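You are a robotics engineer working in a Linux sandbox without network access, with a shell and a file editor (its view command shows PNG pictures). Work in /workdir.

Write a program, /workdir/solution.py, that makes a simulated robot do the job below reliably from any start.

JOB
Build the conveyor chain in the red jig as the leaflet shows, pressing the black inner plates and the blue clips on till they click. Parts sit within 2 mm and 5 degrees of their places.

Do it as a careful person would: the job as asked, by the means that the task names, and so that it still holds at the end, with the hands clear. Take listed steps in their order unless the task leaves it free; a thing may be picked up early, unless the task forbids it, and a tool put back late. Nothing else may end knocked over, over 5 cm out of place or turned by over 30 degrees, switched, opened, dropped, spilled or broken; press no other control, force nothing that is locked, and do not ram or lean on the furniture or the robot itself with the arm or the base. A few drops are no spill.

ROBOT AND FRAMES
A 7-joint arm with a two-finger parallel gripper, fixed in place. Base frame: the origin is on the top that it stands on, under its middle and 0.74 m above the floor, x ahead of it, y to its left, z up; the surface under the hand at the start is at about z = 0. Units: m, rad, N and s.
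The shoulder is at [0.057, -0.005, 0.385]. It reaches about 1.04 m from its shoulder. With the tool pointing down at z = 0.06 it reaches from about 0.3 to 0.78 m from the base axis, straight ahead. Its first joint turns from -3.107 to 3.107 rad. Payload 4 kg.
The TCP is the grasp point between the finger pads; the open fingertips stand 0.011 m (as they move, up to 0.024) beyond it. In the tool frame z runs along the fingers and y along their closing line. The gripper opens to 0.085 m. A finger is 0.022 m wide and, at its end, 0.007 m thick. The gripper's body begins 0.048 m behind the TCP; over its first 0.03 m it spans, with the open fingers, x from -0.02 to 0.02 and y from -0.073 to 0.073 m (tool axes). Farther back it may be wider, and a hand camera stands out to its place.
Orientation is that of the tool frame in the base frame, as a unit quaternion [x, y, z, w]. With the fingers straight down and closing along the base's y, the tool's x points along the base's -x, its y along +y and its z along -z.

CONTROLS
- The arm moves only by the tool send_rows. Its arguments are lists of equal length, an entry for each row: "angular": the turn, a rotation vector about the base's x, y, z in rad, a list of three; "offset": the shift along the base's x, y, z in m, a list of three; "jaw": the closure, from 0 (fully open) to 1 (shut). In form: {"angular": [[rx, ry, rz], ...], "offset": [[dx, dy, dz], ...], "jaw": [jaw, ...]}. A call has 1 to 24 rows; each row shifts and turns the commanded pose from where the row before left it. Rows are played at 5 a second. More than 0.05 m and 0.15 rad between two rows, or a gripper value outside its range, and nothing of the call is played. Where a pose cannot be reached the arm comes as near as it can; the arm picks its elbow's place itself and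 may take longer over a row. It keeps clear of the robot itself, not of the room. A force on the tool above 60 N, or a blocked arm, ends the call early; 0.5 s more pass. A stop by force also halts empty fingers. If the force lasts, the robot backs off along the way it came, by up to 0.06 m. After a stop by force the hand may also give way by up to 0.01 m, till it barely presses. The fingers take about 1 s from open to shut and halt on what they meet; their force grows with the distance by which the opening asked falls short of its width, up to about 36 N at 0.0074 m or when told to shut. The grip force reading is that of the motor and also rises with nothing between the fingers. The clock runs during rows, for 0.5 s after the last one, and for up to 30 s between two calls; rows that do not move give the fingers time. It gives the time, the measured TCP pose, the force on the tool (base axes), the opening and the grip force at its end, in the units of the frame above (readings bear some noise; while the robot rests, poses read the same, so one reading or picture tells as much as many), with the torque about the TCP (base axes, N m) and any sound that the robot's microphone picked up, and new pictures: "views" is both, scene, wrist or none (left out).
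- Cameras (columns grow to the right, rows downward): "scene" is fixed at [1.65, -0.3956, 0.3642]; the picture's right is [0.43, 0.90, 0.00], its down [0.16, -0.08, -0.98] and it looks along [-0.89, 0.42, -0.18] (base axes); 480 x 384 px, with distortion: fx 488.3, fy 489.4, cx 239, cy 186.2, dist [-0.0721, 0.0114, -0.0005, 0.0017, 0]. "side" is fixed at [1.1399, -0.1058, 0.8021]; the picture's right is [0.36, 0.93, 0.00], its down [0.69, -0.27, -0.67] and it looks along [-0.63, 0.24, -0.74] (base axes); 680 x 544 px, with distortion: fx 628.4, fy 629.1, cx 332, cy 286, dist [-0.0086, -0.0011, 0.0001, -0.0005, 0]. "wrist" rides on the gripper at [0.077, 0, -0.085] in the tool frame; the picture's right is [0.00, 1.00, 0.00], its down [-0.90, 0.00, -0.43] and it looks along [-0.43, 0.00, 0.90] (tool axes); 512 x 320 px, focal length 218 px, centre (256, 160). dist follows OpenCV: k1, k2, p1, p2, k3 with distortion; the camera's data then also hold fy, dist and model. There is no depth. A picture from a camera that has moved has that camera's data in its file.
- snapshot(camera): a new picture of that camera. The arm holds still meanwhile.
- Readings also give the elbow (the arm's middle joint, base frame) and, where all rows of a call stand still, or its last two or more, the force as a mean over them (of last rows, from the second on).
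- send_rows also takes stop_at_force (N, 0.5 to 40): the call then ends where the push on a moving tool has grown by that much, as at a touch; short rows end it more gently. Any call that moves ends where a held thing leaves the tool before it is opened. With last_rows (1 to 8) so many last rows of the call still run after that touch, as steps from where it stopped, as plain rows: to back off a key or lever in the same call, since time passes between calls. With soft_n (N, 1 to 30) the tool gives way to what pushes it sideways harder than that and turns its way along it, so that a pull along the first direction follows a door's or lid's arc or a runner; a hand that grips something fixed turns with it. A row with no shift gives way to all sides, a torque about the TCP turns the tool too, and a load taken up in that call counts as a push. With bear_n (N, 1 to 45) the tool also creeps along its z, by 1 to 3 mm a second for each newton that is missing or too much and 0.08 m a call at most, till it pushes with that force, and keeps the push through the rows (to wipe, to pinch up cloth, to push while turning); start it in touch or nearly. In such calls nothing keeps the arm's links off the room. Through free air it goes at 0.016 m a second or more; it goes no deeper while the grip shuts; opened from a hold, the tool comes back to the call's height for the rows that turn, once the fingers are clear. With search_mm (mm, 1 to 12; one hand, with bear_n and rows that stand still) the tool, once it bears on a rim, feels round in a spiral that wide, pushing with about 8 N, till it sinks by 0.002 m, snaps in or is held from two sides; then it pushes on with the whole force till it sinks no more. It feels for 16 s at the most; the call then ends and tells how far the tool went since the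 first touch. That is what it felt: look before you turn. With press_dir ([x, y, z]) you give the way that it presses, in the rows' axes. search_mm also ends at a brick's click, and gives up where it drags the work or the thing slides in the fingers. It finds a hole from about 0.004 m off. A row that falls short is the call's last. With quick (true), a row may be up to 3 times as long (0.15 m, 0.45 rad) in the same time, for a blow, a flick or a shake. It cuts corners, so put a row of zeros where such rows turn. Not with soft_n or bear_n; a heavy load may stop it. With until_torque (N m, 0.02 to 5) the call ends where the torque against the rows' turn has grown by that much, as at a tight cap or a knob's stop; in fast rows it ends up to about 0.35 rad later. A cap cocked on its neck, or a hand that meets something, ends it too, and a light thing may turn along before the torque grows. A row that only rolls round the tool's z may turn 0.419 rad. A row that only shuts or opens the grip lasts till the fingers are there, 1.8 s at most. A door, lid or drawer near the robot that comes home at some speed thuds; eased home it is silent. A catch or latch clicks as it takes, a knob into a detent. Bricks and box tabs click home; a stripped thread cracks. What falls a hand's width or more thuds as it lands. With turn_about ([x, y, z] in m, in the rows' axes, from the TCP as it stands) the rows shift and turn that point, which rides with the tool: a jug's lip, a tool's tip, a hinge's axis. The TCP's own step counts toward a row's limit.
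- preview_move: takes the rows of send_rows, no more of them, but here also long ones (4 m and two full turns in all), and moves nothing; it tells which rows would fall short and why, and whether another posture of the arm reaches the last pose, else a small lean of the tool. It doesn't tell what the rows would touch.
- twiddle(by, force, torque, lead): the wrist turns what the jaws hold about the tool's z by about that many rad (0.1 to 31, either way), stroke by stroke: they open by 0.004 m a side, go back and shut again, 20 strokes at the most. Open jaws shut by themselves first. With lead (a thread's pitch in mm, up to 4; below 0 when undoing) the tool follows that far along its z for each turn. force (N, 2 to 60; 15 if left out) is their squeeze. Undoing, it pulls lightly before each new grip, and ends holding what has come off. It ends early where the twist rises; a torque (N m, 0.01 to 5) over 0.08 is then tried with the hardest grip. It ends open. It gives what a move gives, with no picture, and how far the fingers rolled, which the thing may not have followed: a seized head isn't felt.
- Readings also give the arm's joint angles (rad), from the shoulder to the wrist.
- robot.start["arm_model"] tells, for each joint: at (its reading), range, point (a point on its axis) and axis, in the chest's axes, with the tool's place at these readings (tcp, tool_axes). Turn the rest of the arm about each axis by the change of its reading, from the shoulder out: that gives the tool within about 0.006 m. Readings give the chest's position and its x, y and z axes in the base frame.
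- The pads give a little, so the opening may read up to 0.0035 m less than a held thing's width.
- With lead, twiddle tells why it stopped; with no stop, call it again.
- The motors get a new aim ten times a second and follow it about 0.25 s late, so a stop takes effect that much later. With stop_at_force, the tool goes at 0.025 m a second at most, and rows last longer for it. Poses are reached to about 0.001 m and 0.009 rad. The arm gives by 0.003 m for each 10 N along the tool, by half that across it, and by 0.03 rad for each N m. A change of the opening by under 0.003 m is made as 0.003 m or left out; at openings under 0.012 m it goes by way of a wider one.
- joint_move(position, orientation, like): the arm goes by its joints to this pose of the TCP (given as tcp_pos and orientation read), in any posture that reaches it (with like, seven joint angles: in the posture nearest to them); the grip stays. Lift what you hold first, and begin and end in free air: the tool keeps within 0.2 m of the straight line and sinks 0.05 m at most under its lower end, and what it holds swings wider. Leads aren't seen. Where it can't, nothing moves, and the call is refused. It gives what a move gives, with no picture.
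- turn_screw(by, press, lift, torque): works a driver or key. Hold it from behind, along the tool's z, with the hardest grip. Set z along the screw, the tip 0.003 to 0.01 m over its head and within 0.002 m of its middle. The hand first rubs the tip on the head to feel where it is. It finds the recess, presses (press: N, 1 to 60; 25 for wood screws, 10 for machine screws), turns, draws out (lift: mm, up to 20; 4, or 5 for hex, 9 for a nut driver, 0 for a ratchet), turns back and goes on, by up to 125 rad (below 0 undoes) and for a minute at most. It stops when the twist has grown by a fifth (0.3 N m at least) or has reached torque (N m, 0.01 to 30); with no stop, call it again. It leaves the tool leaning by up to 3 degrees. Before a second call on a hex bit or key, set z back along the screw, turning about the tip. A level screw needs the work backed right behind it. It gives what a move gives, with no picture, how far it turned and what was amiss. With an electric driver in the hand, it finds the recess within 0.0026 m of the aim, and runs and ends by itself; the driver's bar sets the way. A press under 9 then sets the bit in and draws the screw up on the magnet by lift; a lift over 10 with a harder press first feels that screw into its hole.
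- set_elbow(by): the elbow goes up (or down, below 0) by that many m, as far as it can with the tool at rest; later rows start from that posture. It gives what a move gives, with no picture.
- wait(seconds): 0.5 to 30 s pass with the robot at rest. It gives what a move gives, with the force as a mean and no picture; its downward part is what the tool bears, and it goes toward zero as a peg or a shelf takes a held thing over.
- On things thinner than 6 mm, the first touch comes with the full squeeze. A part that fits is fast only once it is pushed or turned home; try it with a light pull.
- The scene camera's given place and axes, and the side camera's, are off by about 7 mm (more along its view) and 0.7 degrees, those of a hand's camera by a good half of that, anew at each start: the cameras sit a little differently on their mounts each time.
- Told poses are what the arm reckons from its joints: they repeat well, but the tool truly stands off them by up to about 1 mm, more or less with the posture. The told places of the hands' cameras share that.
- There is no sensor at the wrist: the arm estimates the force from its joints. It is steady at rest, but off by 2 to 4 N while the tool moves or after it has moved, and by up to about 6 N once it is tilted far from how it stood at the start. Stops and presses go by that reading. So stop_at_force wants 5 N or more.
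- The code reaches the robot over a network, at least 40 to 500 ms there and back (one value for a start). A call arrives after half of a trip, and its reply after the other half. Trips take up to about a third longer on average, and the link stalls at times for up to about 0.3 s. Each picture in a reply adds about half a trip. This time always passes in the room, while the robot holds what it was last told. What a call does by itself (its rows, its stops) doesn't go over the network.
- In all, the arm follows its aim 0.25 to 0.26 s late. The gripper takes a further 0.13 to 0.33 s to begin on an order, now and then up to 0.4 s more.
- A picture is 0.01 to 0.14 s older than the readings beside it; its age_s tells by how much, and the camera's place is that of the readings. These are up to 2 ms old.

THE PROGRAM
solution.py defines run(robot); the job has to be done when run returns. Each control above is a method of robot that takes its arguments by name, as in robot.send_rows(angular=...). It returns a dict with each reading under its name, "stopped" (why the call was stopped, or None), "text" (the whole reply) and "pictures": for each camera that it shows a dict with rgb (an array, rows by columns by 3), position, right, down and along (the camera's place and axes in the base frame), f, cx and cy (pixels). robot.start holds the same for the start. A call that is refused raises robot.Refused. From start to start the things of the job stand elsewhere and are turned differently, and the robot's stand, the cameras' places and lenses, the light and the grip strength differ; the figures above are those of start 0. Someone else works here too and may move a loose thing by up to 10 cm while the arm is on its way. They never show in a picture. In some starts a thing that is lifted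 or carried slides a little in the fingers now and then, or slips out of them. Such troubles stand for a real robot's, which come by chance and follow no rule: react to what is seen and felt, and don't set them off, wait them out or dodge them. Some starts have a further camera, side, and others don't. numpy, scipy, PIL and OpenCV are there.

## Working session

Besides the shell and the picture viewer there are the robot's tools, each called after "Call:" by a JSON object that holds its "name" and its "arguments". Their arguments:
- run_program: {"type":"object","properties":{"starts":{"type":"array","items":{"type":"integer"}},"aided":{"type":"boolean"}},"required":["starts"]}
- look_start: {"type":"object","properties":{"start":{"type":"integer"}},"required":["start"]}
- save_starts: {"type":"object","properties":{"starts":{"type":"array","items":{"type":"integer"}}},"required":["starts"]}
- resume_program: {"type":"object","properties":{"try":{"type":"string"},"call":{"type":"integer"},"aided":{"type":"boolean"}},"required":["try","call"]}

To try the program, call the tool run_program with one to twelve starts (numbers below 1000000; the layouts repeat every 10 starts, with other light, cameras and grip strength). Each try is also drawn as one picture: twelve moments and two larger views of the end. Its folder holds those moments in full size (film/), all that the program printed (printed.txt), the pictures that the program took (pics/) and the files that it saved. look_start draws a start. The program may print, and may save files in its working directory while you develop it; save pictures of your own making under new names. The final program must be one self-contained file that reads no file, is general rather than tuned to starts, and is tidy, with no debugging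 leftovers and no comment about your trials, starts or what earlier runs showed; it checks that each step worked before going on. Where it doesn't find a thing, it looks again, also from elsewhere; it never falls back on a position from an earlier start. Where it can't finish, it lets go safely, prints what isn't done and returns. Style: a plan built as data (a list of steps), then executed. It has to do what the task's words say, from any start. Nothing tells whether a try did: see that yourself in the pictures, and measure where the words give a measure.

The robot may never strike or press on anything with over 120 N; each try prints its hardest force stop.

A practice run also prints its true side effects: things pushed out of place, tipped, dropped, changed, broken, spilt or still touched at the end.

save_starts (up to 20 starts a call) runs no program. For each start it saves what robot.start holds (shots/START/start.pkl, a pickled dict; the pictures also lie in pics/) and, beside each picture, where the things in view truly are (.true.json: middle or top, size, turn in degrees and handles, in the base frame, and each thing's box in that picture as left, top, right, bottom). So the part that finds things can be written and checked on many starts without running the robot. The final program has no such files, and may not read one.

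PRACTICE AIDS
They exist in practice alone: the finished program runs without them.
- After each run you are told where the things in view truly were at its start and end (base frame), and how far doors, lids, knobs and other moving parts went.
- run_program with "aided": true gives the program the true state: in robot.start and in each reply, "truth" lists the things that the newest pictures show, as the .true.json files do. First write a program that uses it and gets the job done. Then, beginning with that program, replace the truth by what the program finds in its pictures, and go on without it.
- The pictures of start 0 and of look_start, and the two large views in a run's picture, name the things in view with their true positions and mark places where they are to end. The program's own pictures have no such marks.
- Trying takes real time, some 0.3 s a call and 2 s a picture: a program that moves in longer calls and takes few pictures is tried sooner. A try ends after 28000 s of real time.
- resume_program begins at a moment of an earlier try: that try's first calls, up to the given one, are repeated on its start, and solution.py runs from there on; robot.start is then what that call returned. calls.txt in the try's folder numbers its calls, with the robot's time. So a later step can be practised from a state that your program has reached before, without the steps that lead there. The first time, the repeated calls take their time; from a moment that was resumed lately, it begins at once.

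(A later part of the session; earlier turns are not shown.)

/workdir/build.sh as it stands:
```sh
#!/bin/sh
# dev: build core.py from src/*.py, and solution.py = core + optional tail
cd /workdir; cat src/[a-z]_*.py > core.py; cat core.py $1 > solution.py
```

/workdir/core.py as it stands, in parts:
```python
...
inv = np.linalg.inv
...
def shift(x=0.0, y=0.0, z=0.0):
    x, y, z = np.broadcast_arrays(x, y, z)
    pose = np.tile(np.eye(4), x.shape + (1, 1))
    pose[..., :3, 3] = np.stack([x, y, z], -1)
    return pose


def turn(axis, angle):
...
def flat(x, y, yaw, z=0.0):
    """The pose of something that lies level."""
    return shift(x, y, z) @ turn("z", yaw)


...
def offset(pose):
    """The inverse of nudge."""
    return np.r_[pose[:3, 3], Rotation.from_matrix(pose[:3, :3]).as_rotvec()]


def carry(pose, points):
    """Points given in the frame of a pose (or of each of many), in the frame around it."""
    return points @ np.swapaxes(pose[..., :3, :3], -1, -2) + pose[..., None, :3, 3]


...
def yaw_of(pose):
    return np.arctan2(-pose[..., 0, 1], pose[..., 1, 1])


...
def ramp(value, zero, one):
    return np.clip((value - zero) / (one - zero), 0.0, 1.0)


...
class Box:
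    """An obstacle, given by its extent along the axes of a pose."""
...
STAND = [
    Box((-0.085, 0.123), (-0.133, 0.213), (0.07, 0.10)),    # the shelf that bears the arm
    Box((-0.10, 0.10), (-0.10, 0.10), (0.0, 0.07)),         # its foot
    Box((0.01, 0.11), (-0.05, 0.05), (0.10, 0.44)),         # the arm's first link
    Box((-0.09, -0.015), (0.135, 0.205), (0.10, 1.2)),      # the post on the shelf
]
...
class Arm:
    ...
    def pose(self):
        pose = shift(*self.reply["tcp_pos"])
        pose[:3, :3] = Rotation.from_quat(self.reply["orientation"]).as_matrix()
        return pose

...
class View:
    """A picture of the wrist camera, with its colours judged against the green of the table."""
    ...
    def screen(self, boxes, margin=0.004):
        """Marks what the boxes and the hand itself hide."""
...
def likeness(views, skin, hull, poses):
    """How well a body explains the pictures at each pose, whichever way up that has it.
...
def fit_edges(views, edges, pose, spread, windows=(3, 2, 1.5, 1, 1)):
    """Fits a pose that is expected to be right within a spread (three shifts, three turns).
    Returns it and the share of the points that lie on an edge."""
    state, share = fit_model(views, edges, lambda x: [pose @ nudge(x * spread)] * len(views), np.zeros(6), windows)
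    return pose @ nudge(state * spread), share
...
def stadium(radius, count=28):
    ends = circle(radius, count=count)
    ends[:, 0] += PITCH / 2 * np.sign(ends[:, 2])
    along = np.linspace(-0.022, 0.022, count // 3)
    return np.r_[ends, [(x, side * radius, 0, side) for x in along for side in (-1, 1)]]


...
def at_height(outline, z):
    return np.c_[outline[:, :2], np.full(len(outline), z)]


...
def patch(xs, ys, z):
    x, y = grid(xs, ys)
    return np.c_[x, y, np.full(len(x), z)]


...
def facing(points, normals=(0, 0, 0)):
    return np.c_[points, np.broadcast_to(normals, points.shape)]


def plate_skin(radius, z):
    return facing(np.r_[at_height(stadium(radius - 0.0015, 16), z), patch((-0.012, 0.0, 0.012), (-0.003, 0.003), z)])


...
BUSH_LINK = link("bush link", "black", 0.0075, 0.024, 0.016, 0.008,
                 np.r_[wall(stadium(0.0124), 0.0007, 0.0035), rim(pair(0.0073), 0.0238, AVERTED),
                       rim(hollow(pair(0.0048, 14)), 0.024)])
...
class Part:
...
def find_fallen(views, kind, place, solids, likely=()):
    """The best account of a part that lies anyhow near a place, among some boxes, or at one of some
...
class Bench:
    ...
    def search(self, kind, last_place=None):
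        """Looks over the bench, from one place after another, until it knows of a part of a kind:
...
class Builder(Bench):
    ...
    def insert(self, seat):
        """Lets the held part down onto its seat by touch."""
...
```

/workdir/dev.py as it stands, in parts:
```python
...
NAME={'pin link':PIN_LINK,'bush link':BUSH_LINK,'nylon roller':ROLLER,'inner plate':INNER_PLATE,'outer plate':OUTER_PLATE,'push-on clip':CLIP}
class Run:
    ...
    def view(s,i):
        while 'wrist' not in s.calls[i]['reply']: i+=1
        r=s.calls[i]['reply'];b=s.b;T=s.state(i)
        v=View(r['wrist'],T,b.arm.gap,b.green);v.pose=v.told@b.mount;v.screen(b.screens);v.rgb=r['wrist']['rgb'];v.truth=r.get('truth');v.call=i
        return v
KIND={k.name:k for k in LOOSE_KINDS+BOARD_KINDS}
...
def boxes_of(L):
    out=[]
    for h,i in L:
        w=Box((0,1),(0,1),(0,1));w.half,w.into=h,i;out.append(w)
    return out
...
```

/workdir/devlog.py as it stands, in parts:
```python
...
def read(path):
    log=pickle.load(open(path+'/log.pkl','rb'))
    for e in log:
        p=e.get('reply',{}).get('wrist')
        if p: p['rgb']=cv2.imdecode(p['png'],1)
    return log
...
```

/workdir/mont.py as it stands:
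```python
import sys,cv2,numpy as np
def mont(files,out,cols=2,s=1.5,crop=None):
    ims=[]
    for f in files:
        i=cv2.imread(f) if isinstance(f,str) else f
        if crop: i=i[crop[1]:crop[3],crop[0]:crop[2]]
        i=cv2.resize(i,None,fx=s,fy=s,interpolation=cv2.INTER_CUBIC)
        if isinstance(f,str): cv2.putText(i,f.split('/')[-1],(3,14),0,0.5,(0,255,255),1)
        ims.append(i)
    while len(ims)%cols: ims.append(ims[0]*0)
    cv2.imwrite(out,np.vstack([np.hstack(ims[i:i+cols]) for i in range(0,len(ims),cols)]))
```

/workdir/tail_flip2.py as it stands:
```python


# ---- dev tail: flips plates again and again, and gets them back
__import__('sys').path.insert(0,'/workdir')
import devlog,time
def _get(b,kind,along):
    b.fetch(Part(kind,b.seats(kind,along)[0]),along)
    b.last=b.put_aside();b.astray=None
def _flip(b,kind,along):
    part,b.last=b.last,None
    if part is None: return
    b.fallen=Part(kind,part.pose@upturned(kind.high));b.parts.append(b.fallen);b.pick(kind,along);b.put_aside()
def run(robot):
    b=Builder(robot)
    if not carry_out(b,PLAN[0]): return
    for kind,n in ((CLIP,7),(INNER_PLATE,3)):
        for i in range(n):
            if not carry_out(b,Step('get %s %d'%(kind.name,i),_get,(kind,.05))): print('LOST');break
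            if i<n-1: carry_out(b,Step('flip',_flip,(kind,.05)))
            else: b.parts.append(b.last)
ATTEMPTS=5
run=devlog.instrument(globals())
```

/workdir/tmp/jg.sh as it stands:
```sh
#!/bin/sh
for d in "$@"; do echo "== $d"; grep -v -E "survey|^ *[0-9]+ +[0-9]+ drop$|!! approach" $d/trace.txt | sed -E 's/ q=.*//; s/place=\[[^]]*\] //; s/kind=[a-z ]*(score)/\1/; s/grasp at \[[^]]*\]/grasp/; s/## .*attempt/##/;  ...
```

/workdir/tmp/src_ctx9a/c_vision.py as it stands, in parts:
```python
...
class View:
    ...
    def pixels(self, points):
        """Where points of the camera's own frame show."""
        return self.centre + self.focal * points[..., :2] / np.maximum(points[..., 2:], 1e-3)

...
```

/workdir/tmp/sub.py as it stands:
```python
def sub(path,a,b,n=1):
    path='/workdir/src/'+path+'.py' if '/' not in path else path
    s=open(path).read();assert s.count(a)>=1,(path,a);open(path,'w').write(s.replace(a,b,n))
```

View /workdir/tmp/a.png

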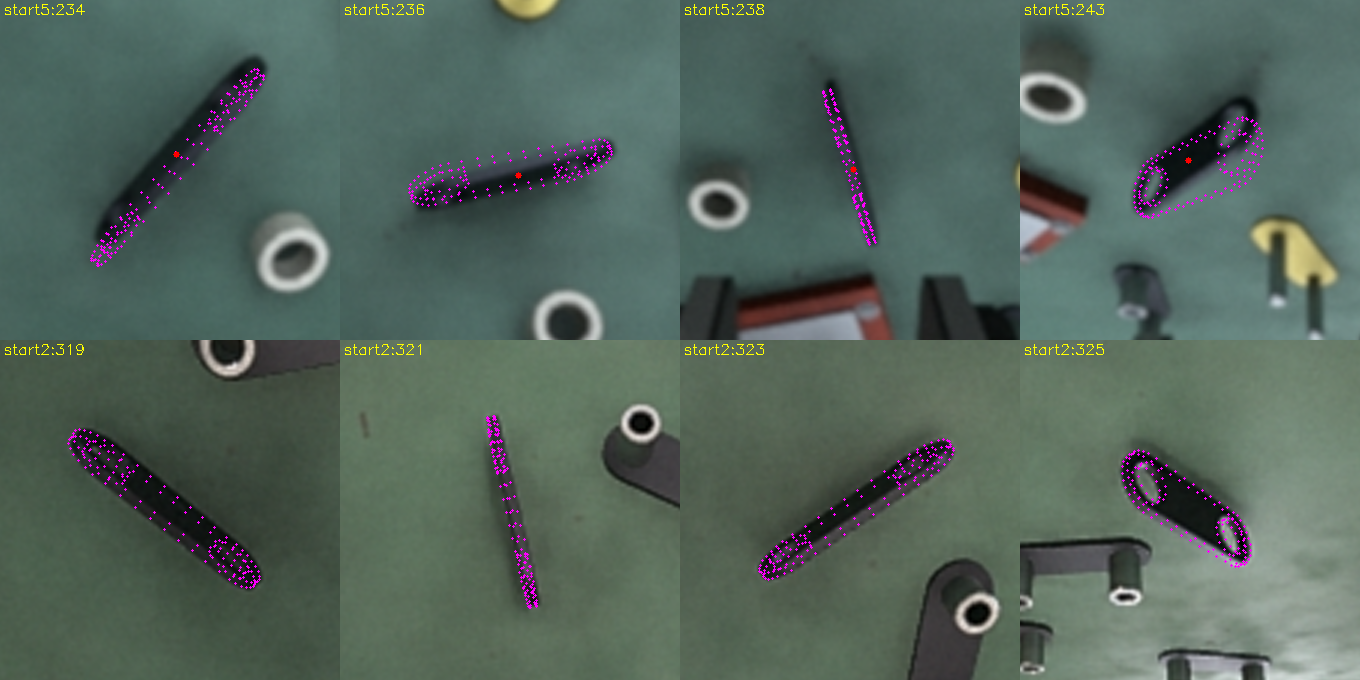

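```bash
cd /workdir && cat dev.py | head -60; cat > tmp/edge.py <<'EOF'
import sys;sys.path.insert(0,'/workdir')
from dev import *
import core
def load(a):
    d,c=a.split(':');R=Run('runs/'+d);n=[n for n in R.notes if n['call']==int(c) and n['tag']=='fallen'][0];K=KIND[n['kind']]
    V=[R.view(i) for i in [p for p in R.pics if p<=int(c)][-4:]]
    solids=[]
    for h,i in n['solids']:
        solids.append(Box(*[(-x,x) for x in h],inv(i)))
    known=[Part(KIND[k],p) for k,p in n['known']]
    for v in V: v.screen(STAND+[b for p in known for b in p.boxes])
    return R,n,K,V,solids
if __name__=='__main__':
  for a in sys.argv[1:]:
    R,n,K,V,solids=load(a)
    s,p=find_fallen(V,K,n['place'],solids);print(a,s,p.centre,p.pose[2,2])
    T=sorted([t for t in V[0].truth if NAME.get(t['name']) is K],key=lambda t:np.linalg.norm(t['centre']-p.centre))[0]
    c=np.array(T['centre']) if np.linalg.norm(T['centre']-p.centre)<.03 else p.centre
    yaw=np.arctan2(p.pose[1,0],p.pose[0,0])
    for sg in (1,-1):
        P=flat(c[0],c[1],yaw,K.wide)@turn('x',sg*np.pi/2)@shift(z=-K.high/2)
        hull=K.edges[::3,:3]
        P2,sh=fit_edges(V,K.edges,P,[.002]*3+[.1]*3)
        print('  true like',likeness(V,K.skin,hull,P[None]),'fit share',sh,'like',likeness(V,K.skin,hull,P2[None]),offset(inv(P)@P2),[round(fit_edges([v],K.edges,P2,[.0003]*3+[.01]*3)[1],2) for v in V])
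EOF
OMP_NUM_THREADS=1 python tmp/edge.py 034_start5:243 034_start5:275 034_start2:325 033_start2:554
```

```text
import sys,time,glob;sys.path.insert(0,'/workdir')
from core import *
from devlog import read
from mont import mont
np.set_printoptions(precision=3,suppress=True,linewidth=200)
def views_of(d):
    log=read(d);V=[];g=None;last=None
    for e in log:
        if 'reply' not in e: continue
        r=e['reply']
        if 'tcp_pos' in r: last=r
        if 'wrist' in r and e['name']!='start':
            T=shift(*last['tcp_pos']);T[:3,:3]=Rotation.from_quat(last['orientation']).as_matrix()
            v=View(r['wrist'],T,last['finger_gap'],g);v.screen(STAND);v.rgb=r['wrist']['rgb'];v.truth=r.get('truth');v.aim=e['aim'];V.append(v)
            if g is None: g=v.green
    return V
def dots(v,im,pose,P,col,s=1,r=0):
    for p in v.pixels(carry(inv(v.pose)@pose,P[:,:3])): cv2.circle(im,tuple(np.int32(np.clip((p+.5)*s-.5,-99,9999).round()).tolist()),r,col,-1)
def bgr(v,s=1): return cv2.resize(v.rgb[...,::-1].copy(),None,fx=s,fy=s,interpolation=cv2.INTER_CUBIC)
NAME={'pin link':PIN_LINK,'bush link':BUSH_LINK,'nylon roller':ROLLER,'inner plate':INNER_PLATE,'outer plate':OUTER_PLATE,'push-on clip':CLIP}
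class Run:
    "a logged run: .calls (with replies), .notes, .b (Builder as after the survey), .view(call)"
    def __init__(s,d):
        log=read(d);s.calls=[];s.notes=[];s.d=d
        for e in log:
            if 'reply' in e: s.calls.append(e)
            else: e['call']=len(s.calls)-1;s.notes.append(e)
        class R: start=s.calls[0]['reply']
        b=s.b=Builder(R);sv=[n for n in s.notes if n['tag']=='survey']
        s.pics=[i for i,e in enumerate(s.calls) if 'wrist' in e['reply'] and i]
        b.green=None;b.green=s.view(s.pics[0]).green
        if sv:
            n=sv[0];b.jig,b.mount,b.board=n['jig'],n['mount'],n['board'];b.walls=[]
            for h,i in n['walls']: w=Box((0,1),(0,1),(0,1));w.half,w.into=h,i;b.walls.append(w)
            b.screens=STAND+b.walls[:1];b.parts=[Part(KIND[k],p) for k,p in n['parts']]
    def state(s,i):
        while 'tcp_pos' not in s.calls[i]['reply']: i-=1
        s.b.arm.reply=s.calls[i]['reply'];s.b.arm.aim=s.b.arm.pose;return s.b.arm.pose
    def view(s,i):
        while 'wrist' not in s.calls[i]['reply']: i+=1
        r=s.calls[i]['reply'];b=s.b;T=s.state(i)
        v=View(r['wrist'],T,b.arm.gap,b.green);v.pose=v.told@b.mount;v.screen(b.screens);v.rgb=r['wrist']['rgb'];v.truth=r.get('truth');v.call=i
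        return v
KIND={k.name:k for k in LOOSE_KINDS+BOARD_KINDS}
def true_pose(t):
    k=NAME[t['name']];return flat(*t['centre'][:2],np.radians(t['yaw']),t['centre'][2]-k.high/2)
def label(im,t): cv2.putText(im,str(t),(3,14),0,.5,(0,255,255));return im
def fk(q):
    q=np.asarray(q,float).T
    return shift(*SHOULDER)@turn('z',q[0])@turn('y',q[1])@shift(z=UPPER_ARM)@turn('z',-q[2])@turn('y',q[3])@shift(z=FOREARM)@turn('z',-q[4])@turn('y',q[5])@turn('z',-q[6])@shift(z=WRIST_TO_TCP)@turn('z',np.pi)
def boxes_of(L):
    out=[]
    for h,i in L:
        w=Box((0,1),(0,1),(0,1));w.half,w.into=h,i;out.append(w)
    return out
def load_fall(path='tmp/fall.pkl'):
    import pickle
    D=pickle.load(open(path,'rb'))
    for e in D:
        for v in e['views']: v.colours={k:np.float32(c) for k,c in v.colours.items()}
034_start5:243 0.17272183620548034 [ 0.667 -0.193  0.015] 0.17362998326736762
  true like [0.187] fit share 0.60409784 like [0.2] [ 0.001  0.    -0.    -0.013 -0.017  0.009] [np.float32(0.61), np.float32(0.61), np.float32(0.59), np.float32(0.67)]
  true like [0.187] fit share 0.6190178 like [0.193] [ 0.001 -0.    -0.    -0.013  0.017 -0.009] [np.float32(0.65), np.float32(0.63), np.float32(0.6), np.float32(0.72)]
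034_start5:275 0.16180208667247684 [ 0.662 -0.202  0.022] 0.009100782814537071
  true like [0.141] fit share 0.5630769 like [0.176] [ 0.001  0.    -0.001 -0.014  0.02   0.003] [np.float32(0.68), np.float32(0.64), np.float32(0.5), np.float32(0.57)]
  true like [0.141] fit share 0.562708 like [0.155] [ 0.001 -0.     0.    -0.009 -0.019 -0.009] [np.float32(0.67), np.float32(0.61), np.float32(0.49), np.float32(0.62)]
034_start2:325 0.3594010193566544 [0.696 0.38  0.013] 0.042164639799156585
  true like [0.273] fit share 0.72784436 like [0.259] [ 0.     0.    -0.001 -0.04   0.003  0.002] [np.float32(0.62), np.float32(0.69), np.float32(0.74), np.float32(0.87)]
  true like [0.273] fit share 0.7233873 like [0.244] [ 0.    -0.001 -0.    -0.04   0.    -0.   ] [np.float32(0.65), np.float32(0.71), np.float32(0.77), np.float32(0.87)]
033_start2:554 0.5949923174644898 [0.367 0.41  0.01 ] 0.018078218588655777
  true like [0.516] fit share 0.8657944 like [0.516] [-0.001  0.     0.     0.047 -0.    -0.005] [np.float32(0.83), np.float32(0.84), np.float32(0.94), np.float32(0.84)]
  true like [0.513] fit share 0.7714166 like [0.56] [-0.001 -0.    -0.    -0.017  0.     0.008] [np.float32(0.86), np.float32(0.78), np.float32(0.8), np.float32(0.84)]
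```

```bash
cd /workdir && sed -n '1,/^def match/p' src/c_vision.py; cat > tmp/edge2.py <<'EOF'
import sys;sys.path.insert(0,'/workdir');sys.path.insert(0,'/workdir/tmp')
from edge import *
ims=[]
for a in sys.argv[1:]:
    R,n,K,V,solids=load(a);c=Part(K,n['pose']).centre
    for v in V:
        c0=np.int32(v.pixels(carry(inv(v.pose),c[None]))[0]);x,y=np.clip(c0-50,0,(412,220))
        a_=v.rgb[y:y+100,x:x+100,::-1];m=np.uint8(255*v.colours[K.skin[0][0]][y:y+100,x:x+100,None].repeat(3,2))
        ims.append(cv2.resize(np.r_[a_,m],None,fx=2,fy=2,interpolation=cv2.INTER_NEAREST))
mont(ims,'tmp/a.png',8,1)
EOF
python tmp/edge2.py 034_start5:243 034_start2:325
```

```text
# ---------------------------------------------------------------------------- pictures

ALWAYS, FACING, AVERTED = 0, 1, -1


def camera_pose(picture):
    axes = np.stack([picture["right"], picture["down"], picture["along"]], 1)
    pose = shift(*picture["position"])
    pose[:3, :3] = Rotation.from_matrix(axes).as_matrix()
    return pose


def sample(image, pixels):
    """The values of an image at sub-pixel places; zero outside of it."""
    places = np.clip(pixels, -5, 5000).reshape(-1, 2).astype(np.float32)
    padded = np.resize(places, (len(places) // 1024 + 1, 1024, 2))
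    values = cv2.remap(image, padded, None, cv2.INTER_LINEAR).reshape((-1,) + image.shape[2:])
    return values[:len(places)].reshape(pixels.shape[:-1] + image.shape[2:])


class View:
    """A picture of the wrist camera, with its colours judged against the green of the table."""

    def __init__(self, picture, tool, gap, green=None):
        self.told = self.pose = camera_pose(picture)
        self.tool, self.gap = tool, gap
        self.focal = picture["f"]
        self.centre = np.array([picture["cx"], picture["cy"]]) - 0.5
        smooth = cv2.GaussianBlur(picture["rgb"].astype(np.float32), (0, 0), 0.6)
        logs = np.log(smooth + 6)
        tones = np.dstack([logs.mean(2), logs[..., 0] - logs[..., 1], logs[..., 2] - logs[..., 1]])
        lit = tones[tones[..., 0] > 3.7]
        if green is None:
            green = np.median(lit[lit[:, 1] < np.percentile(lit[:, 1], 20)], axis=0)
        table = lit[(np.abs(lit - green)[:, 1:] < 0.07).all(1)]
        self.green = np.median(table, axis=0) if len(table) > 5000 else green
        self.image = picture["rgb"].astype(np.float32) / np.exp(self.green[0])
        self.colours = self.classify(*self.evened(tones - self.green), ramp(smooth[..., 1], 225, 245))
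        self.clear = np.ones(tones.shape[:2], np.float32)

    @staticmethod
    def evened(tones):
        """Light, red and blue against those of the table nearby, which may lie in sun or shade."""
        light, red, blue = np.moveaxis(tones, 2, 0)
        table = ramp(np.hypot(red + blue, 0.55 * (red - blue)), 0.2, 0.12)
        weight = cv2.GaussianBlur(table, (0, 0), 12)
        return [tone - cv2.GaussianBlur(table * tone, (0, 0), 12) / (weight + doubt)
                for tone, doubt in ((light, 0.01), (red, 0.08), (blue, 0.08))]

    @staticmethod
    def classify(light, red, blue, glare):
        table = ramp(np.hypot(red, blue), 0.16, 0.09)
        grey = (1 - table) * ramp(red, 0.48, 0.38) * ramp(blue, -0.16, -0.08) * ramp(blue, 0.5, 0.35)
        warm = ramp(blue, -0.1, -0.2)
        yellow = warm * ramp(red + blue, 0.11, 0.04)
        wood = (warm - yellow) * ramp(red, 0.75, 0.62)
        return dict(table=table, other=1 - table, ground=np.maximum(table, wood), wood=wood, grey=grey,
                    black=grey * ramp(light, 0.3, 0.15), white=grey * ramp(light, 0.05, 0.3),
                    dim=ramp(light, 0.4, 0.1), yellow=np.maximum(yellow, glare), blue=ramp(blue, 0.3, 0.45),
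                    red=ramp(red + np.minimum(blue, 0), 0.33, 0.55))

    @property
    def eye(self):
        return place_of(self.pose)

    def pixels(self, points):
        """Where points of the camera's own frame show."""
        return self.centre + self.focal * points[..., :2] / np.maximum(points[..., 2:], 1e-3)

    def rays(self, pixels):
        return np.c_[(pixels - self.centre) / self.focal, np.ones(len(pixels))] @ self.pose[:3, :3].T

    def on_level(self, pixels, z):
        """The points at a height that show at these pixels."""
        rays = self.rays(pixels)
        return self.eye + rays * (self.eye[2] - z) / np.maximum(-rays[:, 2:], 1e-3)

    def screen(self, boxes, margin=0.004):
        """Marks what the boxes and the hand itself hide."""
        tip, boxes = fingertip(self.gap) + margin, list(boxes)
        boxes.append(Box((-0.02, 0.018), (-0.08, 0.08), (-0.07, -0.05), self.tool))
        for side in (self.tool, self.tool @ turn("z", np.pi)):
            inner, wide = self.gap / 2 - margin, 0.011 + margin
            boxes.append(Box((-wide, wide), (inner, inner + 0.014 + 2 * margin), (-0.05, tip), side))
            boxes.append(Box((-0.02, 0.02), (inner + 0.008, 0.08), (-0.05, tip - 0.044), side))
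        height, width = self.clear.shape
        rows, columns = grid(np.arange(0.5, height, 2), np.arange(0.5, width, 2))
        ends = self.on_level(np.c_[columns, rows], 0.0)
        hidden = np.any([box.hides(self.eye, ends) for box in boxes], axis=0)
        self.clear = cv2.resize(np.float32(~hidden).reshape(height // 2, -1), (width, height))

    def sees(self, points):
        return sample(self.clear, self.pixels(carry(inv(self.pose), points))) > 0.99


def match(views, pattern, poses):
```

View /workdir/tmp/a.png

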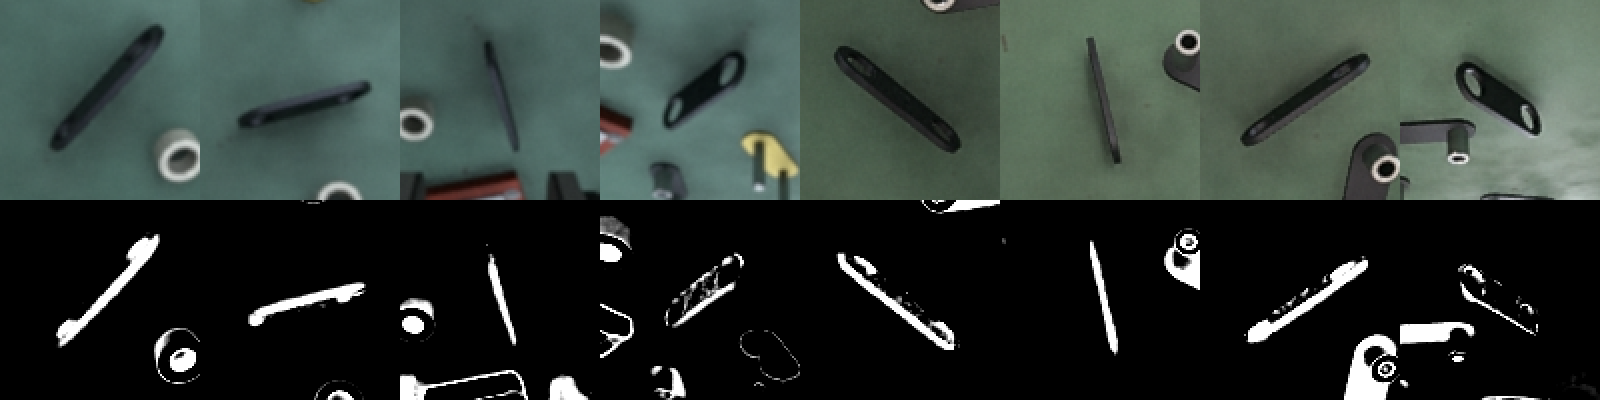

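```bash
cd /workdir && cat > tmp/edge3.py <<'EOF'
import sys,pickle,re;sys.path.insert(0,'/workdir');sys.path.insert(0,'/workdir/tmp')
from dev import *
import core
old=View.classify
def cl(light,red,blue,glare):
    c=old(light,red,blue,glare);c['light']=light;return c
View.classify=staticmethod(cl)
part=int(sys.argv[1]);dirs=sorted(glob.glob('runs/02[2-9]_*')+glob.glob('runs/03*'));rng=np.random.default_rng(0)
for d in dirs[part::2]:
    try: txt=open(d+'/trace.txt').read()
    except: continue
    if not re.search('fallen kind=(bush|inner)',txt): continue
    R=Run(d);last=-99;N=[n for n in R.notes if n['tag']=='fallen' and n['kind'] in('bush link','inner plate') and 'known' in n]
    if len(N)>3: N=[N[i] for i in sorted(rng.choice(len(N),3,replace=False))]
    for n in N:
        K=KIND[n['kind']];V=[R.view(i) for i in [p for p in R.pics if p<=n['call']][-4:]];solids=boxes_of(n['solids'])
        for w in solids: w.top=(inv(w.into)[2,3]+np.abs(inv(w.into)[2,:3])@w.half)
        known=[Part(KIND[k],p) for k,p in n['known']]+[Part(K,flat(*c[:2],yaw_of(n['jig']),K.seat)) for c in n['placed'] if abs(c[2]-K.seat-K.high/2)<.001 and (K is not BUSH_LINK or abs((inv(n['jig'])@np.r_[c,1])[0]/.1%1-.5)>.45)]
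        for v in V: v.screen(R.b.screens+[b for p in known for b in p.boxes]);v.b0=v.colours['black']
        out=[]
        for lo,hi in ((-9,-10),(-.55,-.8),(-.8,-1.05)):
            for v in V: v.colours['black']=np.float32(np.maximum(v.b0,ramp(v.colours['light'],lo,hi)))
            s,p=find_fallen(V,K,n['place'],solids,n['likely'])
            if p is None: out.append('none');continue
            if not out: p0=p
            T=[np.linalg.norm(t['centre']-p.centre) for v in V for t in (v.truth or []) if NAME.get(t['name']) is K]
            out.append('%.2f t%3.0f e%4.1f d%4.1f'%(s,np.degrees(np.arccos(min(1,p.pose[2,2]))),min(T+[.0999])*1e3,np.linalg.norm(p.centre-p0.centre)*1e3 if 'none' not in out else -1))
        print(d[5:].replace('_start','_'),n['call'],K.name[:4],' | '.join(out),flush=True)
EOF
(OMP_NUM_THREADS=1 timeout 560 python tmp/edge3.py 0 > tmp/e0.txt 2>&1 & OMP_NUM_THREADS=1 timeout 560 python tmp/edge3.py 1 > tmp/e1.txt 2>&1; wait); cat tmp/e0.txt tmp/e1.txt | sort | tr -s ' '
```

```text
025_236 409 inne 0.75 t 22 e 0.8 d 0.0 | 0.75 t 22 e 0.8 d 0.0 | 0.74 t 22 e 0.8 d 0.0
025_236 423 inne 0.75 t 21 e 0.7 d 0.0 | 0.74 t 22 e 1.0 d 0.6 | 0.73 t 21 e 0.9 d 0.5
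025_236 452 inne 0.73 t 21 e 0.9 d 0.0 | 0.72 t 21 e 0.9 d 0.0 | 0.72 t 21 e 0.9 d 0.0
025_254 95 bush 0.65 t 0 e 1.7 d 0.0 | 0.67 t 0 e 1.7 d 0.0 | 0.67 t 0 e 1.7 d 0.0
025_261 175 bush 0.69 t 0 e 0.5 d 0.0 | 0.74 t 0 e 0.5 d 0.0 | 0.72 t 0 e 0.5 d 0.0
025_261 94 bush 0.69 t 0 e 1.1 d 0.0 | 0.72 t 0 e 1.1 d 0.0 | 0.71 t 0 e 1.1 d 0.0
025_40 224 bush 0.40 t 0 e 2.7 d 0.0 | 0.42 t 0 e 2.7 d 0.0 | 0.40 t 0 e 2.7 d 0.0
025_40 241 bush 0.43 t 0 e 1.5 d 0.0 | 0.45 t 0 e 1.5 d 0.0 | 0.44 t 0 e 1.5 d 0.0
025_40 293 bush 0.42 t 0 e 1.5 d 0.0 | 0.44 t 0 e 1.4 d 0.0 | 0.43 t 0 e 1.4 d 0.0
026_236 11 inne 0.64 t 7 e53.8 d 0.0 | 0.64 t 6 e53.8 d 0.6 | 0.64 t 11 e53.7 d 1.0
026_236 47 inne 0.66 t 0 e56.6 d 0.0 | 0.64 t 0 e56.7 d 0.4 | 0.65 t 0 e56.6 d 0.4
026_236 66 inne 0.54 t 0 e99.9 d 0.0 | 0.68 t 0 e56.0 d95.7 | 0.54 t 0 e99.9 d 0.0
027_60 120 inne 0.85 t 0 e 0.7 d 0.0 | 0.87 t 0 e 0.7 d 0.0 | 0.86 t 0 e 0.7 d 0.0
027_60 55 inne 0.49 t 0 e99.9 d 0.0 | 0.48 t 0 e99.9 d15.9 | 0.44 t 5 e99.9 d13.3
027_60 99 inne 0.68 t 0 e 2.1 d 0.0 | 0.52 t 0 e 3.7 d 1.7 | 0.23 t 28 e12.6 d11.2
027_63 1350 inne 0.45 t 19 e 1.8 d 0.0 | 0.52 t 0 e 1.1 d 1.8 | 0.70 t 0 e 1.2 d 1.6
027_63 1482 inne 0.58 t 0 e 0.8 d 0.0 | 0.44 t 15 e 2.6 d 3.0 | 0.48 t 13 e 2.7 d 2.3
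027_63 1521 inne 0.30 t 25 e 4.9 d 0.0 | 0.45 t 74 e99.9 d173.1 | 0.42 t 76 e99.9 d173.0
027_66 109 inne 0.85 t 0 e 0.4 d 0.0 | 0.88 t 0 e 0.4 d 0.0 | 0.88 t 0 e 0.4 d 0.0
027_66 65 inne 0.87 t 0 e 0.3 d 0.0 | 0.91 t 0 e 0.3 d 0.0 | 0.89 t 0 e 0.3 d 0.0
027_66 89 inne 0.65 t 38 e 0.6 d 0.0 | 0.78 t 37 e 0.6 d 0.0 | 0.76 t 38 e 0.6 d 0.0
027_67 337 inne 0.82 t 0 e99.9 d 0.0 | 0.51 t 0 e99.9 d10.0 | 0.82 t 0 e99.9 d 0.0
027_67 360 inne 0.40 t 13 e99.9 d 0.0 | 0.44 t 20 e99.9 d 6.4 | 0.38 t 12 e99.9 d 2.3
027_67 378 inne 0.41 t 23 e99.9 d 0.0 | 0.41 t 24 e99.9 d 0.6 | 0.42 t 14 e99.9 d 2.0
028_70 634 inne 0.84 t 0 e92.9 d 0.0 | 0.84 t 0 e92.9 d 0.0 | 0.84 t 0 e92.9 d 0.0
028_70 653 inne 0.78 t 6 e99.9 d 0.0 | 0.78 t 6 e99.9 d 0.6 | 0.79 t 6 e99.9 d 0.0
028_70 692 inne 0.71 t 7 e99.9 d 0.0 | 0.73 t 0 e99.9 d 1.4 | 0.75 t 0 e99.9 d 0.8
028_73 211 inne 0.81 t 0 e99.9 d 0.0 | 0.83 t 0 e99.9 d 0.0 | 0.82 t 0 e99.9 d 0.0
028_73 262 inne 0.78 t 6 e99.9 d 0.0 | 0.77 t 6 e99.9 d 0.0 | 0.78 t 6 e99.9 d 0.0
028_73 279 inne 0.80 t 0 e99.9 d 0.0 | 0.84 t 0 e99.9 d 0.0 | 0.84 t 0 e99.9 d 0.0
028_76 155 inne 0.85 t 0 e 1.1 d 0.0 | 0.89 t 0 e 1.1 d 0.0 | 0.86 t 0 e 1.0 d 0.0
028_76 198 inne 0.67 t 30 e 1.3 d 0.0 | 0.70 t 30 e 1.3 d 0.0 | 0.68 t 30 e 1.3 d 0.0
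028_76 213 inne 0.83 t 0 e 1.5 d 0.0 | 0.84 t 0 e 1.5 d 0.0 | 0.84 t 0 e 1.5 d 0.0
028_77 124 inne 0.76 t 0 e99.9 d 0.0 | 0.74 t 0 e99.9 d 0.0 | 0.74 t 0 e99.9 d 0.0
028_77 146 inne 0.70 t 26 e99.9 d 0.0 | 0.81 t 25 e99.9 d 0.0 | 0.76 t 26 e99.9 d 0.0
028_77 171 inne 0.69 t 0 e99.9 d 0.0 | 0.77 t 0 e99.9 d 0.0 | 0.70 t 0 e99.9 d 0.0
028_78 116 inne 0.73 t 0 e99.9 d 0.0 | 0.74 t 0 e99.9 d 0.6 | 0.73 t 0 e99.9 d 0.0
028_78 81 inne 0.77 t 0 e99.9 d 0.0 | 0.78 t 0 e99.9 d 0.0 | 0.77 t 0 e99.9 d 0.0
029_236 233 inne 0.88 t 0 e96.2 d 0.0 | 0.88 t 0 e96.2 d 0.0 | 0.88 t 0 e96.2 d 0.0
029_87 80 bush 0.71 t 0 e 0.7 d 0.0 | 0.72 t 0 e 0.7 d 0.0 | 0.70 t 0 e 0.7 d 0.0
029_88 197 bush 0.70 t 0 e 1.1 d 0.0 | 0.73 t 0 e 1.1 d 0.0 | 0.73 t 0 e 1.1 d 0.0
033_0 276 inne 0.83 t 0 e99.9 d 0.0 | 0.84 t 0 e99.9 d 0.0 | 0.84 t 0 e99.9 d 0.0
033_0 343 inne 0.78 t 0 e99.9 d 0.0 | 0.80 t 0 e99.9 d 0.0 | 0.79 t 0 e99.9 d 0.0
033_0 96 bush 0.59 t 0 e 1.4 d 0.0 | 0.60 t 0 e 1.4 d 0.0 | 0.59 t 0 e 1.4 d 0.0
033_2 251 inne 0.88 t 0 e99.9 d 0.0 | 0.89 t 0 e99.9 d 0.0 | 0.88 t 0 e99.9 d 0.0
033_2 321 inne 0.84 t 0 e99.9 d 0.0 | 0.85 t 0 e99.9 d 0.0 | 0.84 t 0 e99.9 d 0.0
033_2 374 inne 0.51 t 0 e 1.3 d 0.0 | 0.52 t 0 e 1.4 d 0.0 | 0.52 t 0 e 1.4 d 0.0
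033_3 227 inne 0.76 t 8 e99.9 d 0.0 | 0.75 t 8 e99.9 d 0.0 | 0.76 t 8 e99.9 d 0.0
033_3 246 inne 0.79 t 0 e99.9 d 0.0 | 0.86 t 0 e99.9 d 0.0 | 0.84 t 0 e99.9 d 0.0
034_2 298 inne 0.86 t 0 e99.9 d 0.0 | 0.87 t 0 e99.9 d 0.0 | 0.87 t 0 e99.9 d 0.0
034_2 325 inne 0.35 t 88 e99.9 d 0.0 | 0.65 t 88 e99.9 d 0.8 | 0.54 t 88 e99.9 d 0.8
034_2 336 inne 0.28 t 70 e99.9 d 0.0 | 0.77 t 89 e99.9 d 7.4 | 0.66 t 89 e99.9 d 7.4
034_5 243 inne 0.18 t 82 e 8.1 d 0.0 | 0.51 t 89 e 1.2 d 7.7 | 0.37 t 89 e 1.1 d 7.7
034_5 275 inne 0.17 t 88 e 7.6 d 0.0 | 0.40 t 89 e 1.1 d 8.1 | 0.29 t 89 e 1.1 d 8.1
034_7 240 inne 0.91 t 0 e99.9 d 0.0 | 0.92 t 0 e99.9 d 0.0 | 0.92 t 0 e99.9 d 0.0
034_7 267 inne 0.90 t 0 e99.9 d 0.0 | 0.91 t 0 e99.9 d 0.0 | 0.90 t 0 e99.9 d 0.0
034_8 319 inne 0.86 t 0 e99.9 d 0.0 | 0.88 t 0 e99.9 d 0.0 | 0.87 t 0 e99.9 d 0.0
```

```bash
cd /workdir && cat > tmp/p7.py <<'EOF'
import sys; sys.path.insert(0,'/workdir/tmp')
from sub import sub
sub('c_vision','''        return dict(table=table, other=1 - table, ground=np.maximum(table, wood), wood=wood, grey=grey,
                    black=grey * ramp(light, 0.3, 0.15), white=grey * ramp(light, 0.05, 0.3),
                    dim=''','''        black = grey * ramp(light, 0.3, 0.15)
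        dark = np.maximum(black, ramp(light, -0.55, -0.8))      # upright black faces take on the table's tint
        return dict(table=table, other=1 - table, ground=np.maximum(table, wood), wood=wood, grey=grey,
                    black=black, dark=dark, white=grey * ramp(light, 0.05, 0.3),
                    dim=''')
sub('d_things','''def plate_skin(radius, z):
    return facing(np.r_[at_height(stadium(radius - 0.0015, 16), z), patch((-0.012, 0.0, 0.012), (-0.003, 0.003), z)])
''','''def plate_skin(colour, radius, z):
    points = np.r_[at_height(stadium(radius - 0.0015, 16), z), patch((-0.012, 0.0, 0.012), (-0.003, 0.003), z)]
    return "dark" if colour == "black" else colour, facing(points)
''')
sub('d_things','(colour, plate_skin(0.0125, 0.002))','plate_skin(colour, 0.0125, 0.002)')
sub('d_things','(colour, plate_skin(radius, high / 2))','plate_skin(colour, radius, high / 2)')
EOF
python tmp/p7.py; sed -i 's/((CLIP,7),(INNER_PLATE,3))/((OUTER_PLATE,6),(INNER_PLATE,6))/' tail_flip2.py; ./build.sh tail_flip2.py
cat > tmp/fl.sh <<'EOF'
for d in "$@"; do echo == $d; grep -E "##|fallen|DRAG|grip [234]|get" $d/trace.txt | sed -E 's/ q=.*//;s/place=\[[^]]*\] //;s/grasp at \[[^]]*\]//;s/; the commanded.*//;s/fallen kind=[a-z ]*//;s/ at=\[[^]]*\]//;s/^ *([0-9]+) +[0-9]+/\1/;s/ +/ /g;s/tilt=0.00//;s/score=//;s/ plate//g' | cut -c1-120 | awk '{printf "%s | ", $0} END{print ""}' | sed -E 's/\| [0-9]+ get/\nget/g' | cut -c1-700; done
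EOF
```

```text
(no output)
```

Call:
{"name": "run_program", "arguments": {"starts": [2,5,1,3], "aided": true}}

```text
start 2: the program ran to its end; ended at 1144 s after 445 calls; force stops 0; side effects: none; picture: runs/035_start2/film.png
truly, at the start (base frame, m): pin link middle [0.818, 0.119, 0.02], turned 171.0 degrees; outer plate middle [0.088, 0.246, 0.02], turned -11.0 degrees; pin link middle [0.503, 0.402, 0.02], turned 117.0 degrees; outer plate middle [0.109, 0.354, 0.02], turned -11.0 degrees; bush link middle [0.852, 0.275, 0.012], turned -147.0 degrees; bush link middle [0.718, 0.215, 0.012], turned 29.0 degrees; bush link middle [0.698, 0.307, 0.012], turned 51.0 degrees; nylon roller middle [0.531, 0.169, 0.008], turned 13.0 degrees; nylon roller middle [0.339, 0.096, 0.008], turned 134.0 degrees; nylon roller middle [0.496, 0.313, 0.008], turned -98.0 degrees; nylon roller middle [0.576, 0.084, 0.008], turned 100.0 degrees; nylon roller middle [0.466, 0.055, 0.008], turned 55.0 degrees; nylon roller middle [0.703, 0.055, 0.008], turned 96.0 degrees; push-on clip middle [0.098, 0.3, 0.019], turned -11.0 degrees; push-on clip middle [0.119, 0.408, 0.019], turned -11.0 degrees; inner plate middle [0.192, 0.226, 0.02], turned -11.0 degrees
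truly, at the end (base frame, m): pin link middle [0.818, 0.119, 0.02], turned 171.0 degrees; outer plate middle [0.088, 0.246, 0.02], turned -11.0 degrees; pin link middle [0.503, 0.402, 0.02], turned 117.0 degrees; outer plate middle [0.37, 0.375, 0.002], turned -90.0 degrees; bush link middle [0.852, 0.275, 0.012], turned -147.0 degrees; bush link middle [0.718, 0.215, 0.012], turned 29.0 degrees; bush link middle [0.698, 0.307, 0.012], turned 51.0 degrees; nylon roller middle [0.531, 0.169, 0.008], turned 13.0 degrees; nylon roller middle [0.339, 0.096, 0.008], turned 134.0 degrees; nylon roller middle [0.496, 0.313, 0.008], turned -98.0 degrees; nylon roller middle [0.576, 0.084, 0.008], turned 100.0 degrees; nylon roller middle [0.466, 0.055, 0.008], turned 55.0 degrees; nylon roller middle [0.703, 0.055, 0.008], turned 96.0 degrees; push-on clip middle [0.098, 0.3, 0.019], turned -11.0 degrees; push-on clip middle [0.119, 0.408, 0.019], turned -11.0 degrees; inner plate middle [0.192, 0.226, 0.02], turned -11.0 degrees
real time 1224 s, calls 457

start 5: the program ran to its end; ended at 1010 s after 342 calls; force stops 0; side effects: none; picture: runs/035_start5/film.png
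truly, at the start (base frame, m): pin link middle [0.709, -0.293, 0.02], turned -67.0 degrees; outer plate middle [0.263, 0.111, 0.02], turned -45.0 degrees; pin link middle [0.645, -0.503, 0.02], turned -112.0 degrees; outer plate middle [0.34, 0.189, 0.02], turned -45.0 degrees; bush link middle [0.803, -0.193, 0.012], turned -75.0 degrees; bush link middle [0.393, -0.23, 0.012], turned -116.0 degrees; bush link middle [0.62, -0.342, 0.012], turned -90.0 degrees; nylon roller middle [0.455, 0.307, 0.008], turned -85.0 degrees; nylon roller middle [0.625, -0.158, 0.008], turned -62.0 degrees; nylon roller middle [0.447, 0.031, 0.008], turned -104.0 degrees; nylon roller middle [0.332, -0.196, 0.008], turned 44.0 degrees; nylon roller middle [0.505, -0.017, 0.008], turned -82.0 degrees; nylon roller middle [0.522, -0.093, 0.008], turned -111.0 degrees; push-on clip middle [0.301, 0.15, 0.019], turned -45.0 degrees; push-on clip middle [0.379, 0.228, 0.019], turned -45.0 degrees; inner plate middle [0.338, 0.036, 0.02], turned -45.0 degrees
truly, at the end (base frame, m): pin link middle [0.709, -0.293, 0.02], turned -67.0 degrees; outer plate middle [0.263, 0.111, 0.02], turned -45.0 degrees; pin link middle [0.645, -0.503, 0.02], turned -112.0 degrees; outer plate middle [0.472, -0.336, 0.002], turned -90.0 degrees; bush link middle [0.803, -0.193, 0.012], turned -75.0 degrees; bush link middle [0.393, -0.23, 0.012], turned -116.0 degrees; bush link middle [0.62, -0.342, 0.012], turned -90.0 degrees; nylon roller middle [0.455, 0.307, 0.008], turned -85.0 degrees; nylon roller middle [0.625, -0.158, 0.008], turned -62.0 degrees; nylon roller middle [0.447, 0.031, 0.008], turned -104.0 degrees; nylon roller middle [0.332, -0.196, 0.008], turned 44.0 degrees; nylon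 roller middle [0.505, -0.017, 0.008], turned -82.0 degrees; nylon roller middle [0.522, -0.093, 0.008], turned -111.0 degrees; push-on clip middle [0.301, 0.15, 0.019], turned -45.0 degrees; push-on clip middle [0.379, 0.228, 0.019], turned -45.0 degrees; inner plate middle [0.338, 0.036, 0.02], turned -45.0 degrees
real time 1073 s, calls 354

start 1: the program ran to its end; ended at 1396 s after 432 calls; force stops 0; side effects: none; picture: runs/035_start1/film.png
truly, at the start (base frame, m): pin link middle [0.127, -0.264, 0.02], turned -176.0 degrees; outer plate middle [0.842, -0.128, 0.02], turned -174.0 degrees; pin link middle [0.417, -0.313, 0.02], turned -168.0 degrees; outer plate middle [0.853, -0.238, 0.02], turned -174.0 degrees; bush link middle [0.2, -0.246, 0.012], turned -82.0 degrees; bush link middle [0.479, -0.077, 0.012], turned 81.0 degrees; bush link middle [0.265, -0.245, 0.012], turned 123.0 degrees; nylon roller middle [0.627, -0.051, 0.008], turned 38.0 degrees; nylon roller middle [0.242, -0.161, 0.008], turned 127.0 degrees; nylon roller middle [0.568, -0.342, 0.008], turned 33.0 degrees; nylon roller middle [0.386, -0.076, 0.008], turned 100.0 degrees; nylon roller middle [0.352, 0.017, 0.008], turned 55.0 degrees; nylon roller middle [0.577, -0.093, 0.008], turned -155.0 degrees; push-on clip middle [0.847, -0.183, 0.019], turned -174.0 degrees; push-on clip middle [0.858, -0.293, 0.019], turned -174.0 degrees; inner plate middle [0.736, -0.139, 0.02], turned -174.0 degrees
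truly, at the end (base frame, m): 
real time 1453 s, calls 449

start 3: the program ran to its end; ended at 1274 s after 472 calls; force stops 0; side effects: none; picture: runs/035_start3/film.png
truly, at the start (base frame, m): pin link middle [0.59, 0.324, 0.02], turned -102.0 degrees; outer plate middle [0.025, 0.25, 0.02], turned -13.0 degrees; pin link middle [0.675, 0.146, 0.02], turned -94.0 degrees; outer plate middle [0.05, 0.357, 0.02], turned -13.0 degrees; bush link middle [0.747, 0.046, 0.012], turned -28.0 degrees; bush link middle [0.413, 0.355, 0.012], turned -149.0 degrees; bush link middle [0.751, 0.137, 0.012], turned 144.0 degrees; nylon roller middle [0.324, 0.304, 0.008], turned -5.0 degrees; nylon roller middle [0.434, 0.289, 0.008], turned -68.0 degrees; nylon roller middle [0.258, 0.039, 0.008], turned -105.0 degrees; nylon roller middle [0.504, 0.304, 0.008], turned -144.0 degrees; nylon roller middle [0.698, 0.264, 0.008], turned -26.0 degrees; nylon roller middle [0.794, 0.255, 0.008], turned -5.0 degrees; push-on clip middle [0.038, 0.303, 0.019], turned -13.0 degrees; push-on clip middle [0.063, 0.41, 0.019], turned -13.0 degrees; inner plate middle [0.128, 0.225, 0.02], turned -13.0 degrees
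truly, at the end (base frame, m): 
real time 1302 s, calls 490
```

```bash
cd /workdir && sh tmp/fl.sh runs/035_*
```

```text
== runs/035_start1
27 get outer 0 
get outer 1 | 59 =0.70  true=0.2mm,180 
get outer 2 | 95 =0.65  true=0.3mm,0 
get outer 3 | 123 =0.66  true=0.5mm,180 
get outer 4 | 152 =0.64  true=0.5mm,0 
get outer 5 | 181 =0.67  true=10.7mm,0 
get inner 0 
get inner 1 | 219 =0.62 tilt=89.73 | 221 cost 64.0 grip 4 pitch 1.4 direct 0 | 237 =0.86  
get inner 2 | 269 =0.59 tilt=89.72 | 275 DRAG  | 275 ## get inner 2, attempt 1: the inner had to be drawn into the open first | 283 =0.73  
get inner 3 | 311 =0.66 tilt=89.78 | 313 cost 34.1 grip 4 pitch 1.1 direct 0 | 329 =0.84  
get inner 4 | 358 =0.58 tilt=89.83 | 360 cost 58.3 grip 2 pitch 1.2 direct 0 | 376 =0.75  
get inner 5 | 405 =0.61 tilt=89.48 | 407 cost 55.6 grip 3 pitch 1.2 direct 0 | 423 =0.83  | 
== runs/035_start2
27 get outer 0 
get outer 1 | 75 =0.73  true=1.0mm,180 
get outer 2 | 113 =0.72  true=0.9mm,0 
get outer 3 | 170 =0.73  true=0.9mm,180 
get outer 4 | 207 =0.69  true=0.8mm,0 
get outer 5 | 251 =0.73  true=0.9mm,0 
get inner 0 
get inner 1 | 289 =0.86  
get inner 2 | 316 =0.88  | 317 cost 8.2 grip 4 pitch 0.0 direct 1 
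get inner 3 | 349 =0.66 tilt=87.68 | 350 cost 42.3 grip 4 pitch 1.5 direct 0 | 371 =0.88  
get inner 4 | 401 =0.90  
get inner 5 | 434 =0.89  | 
== runs/035_start3
35 get outer 0 
get outer 1 | 74 =0.61 tilt=88.94 true=0.6mm,90 | 76 cost 33.9 grip 4 pitch 1.1 direct 0 | 98 =0.79  true=0.6mm,180 
get outer 2 | 124 =0.72  true=0.2mm,0 
get outer 3 | 151 =0.73  true=0.8mm,180 
get outer 4 | 184 =0.76  true=0.6mm,0 
get outer 5 | 213 =0.72  true=0.4mm,180 
get inner 0 
get inner 1 | 258 =0.76 tilt=88.29 | 259 cost 33.7 grip 4 pitch 1.1 direct 0 | 276 =0.91  | 291 ## flip, attempt 1: stopped in row 21: the held thing left the tool 
get inner 2 | 308 =0.85  | 317 =0.86  | 332 ## flip, attempt 1: stopped in row 19: the held thing left the tool 
get inner 3 | 347 =0.87  | 364 =0.84  
get inner 4 | 400 =0.77 tilt=88.10 | 401 cost 33.7 grip 4 pitch 1.1 direct 0 | 418 =0.89  | 423 ## get inner 4, attempt 1: stopped in row 8: the held thing left the tool | 431 =0.90  
get inner 5 | 463 =0.89  | 
== runs/035_start5
35 get outer 0 
get outer 1 | 63 =0.73  true=0.3mm,0 
get outer 2 | 89 =0.72  true=18.7mm,0 
get outer 3 | 115 =0.74  true=0.6mm,0 
get outer 4 | 141 =0.76  true=3.0mm,0 
get outer 5 | 167 =0.71  true=1.0mm,0 
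get inner 0 
get inner 1 | 208 =0.73  
get inner 2 | 239 =0.67  
get inner 3 | 270 =0.72  
get inner 4 | 301 =0.68  
get inner 5 | 331 =0.75  | 
```

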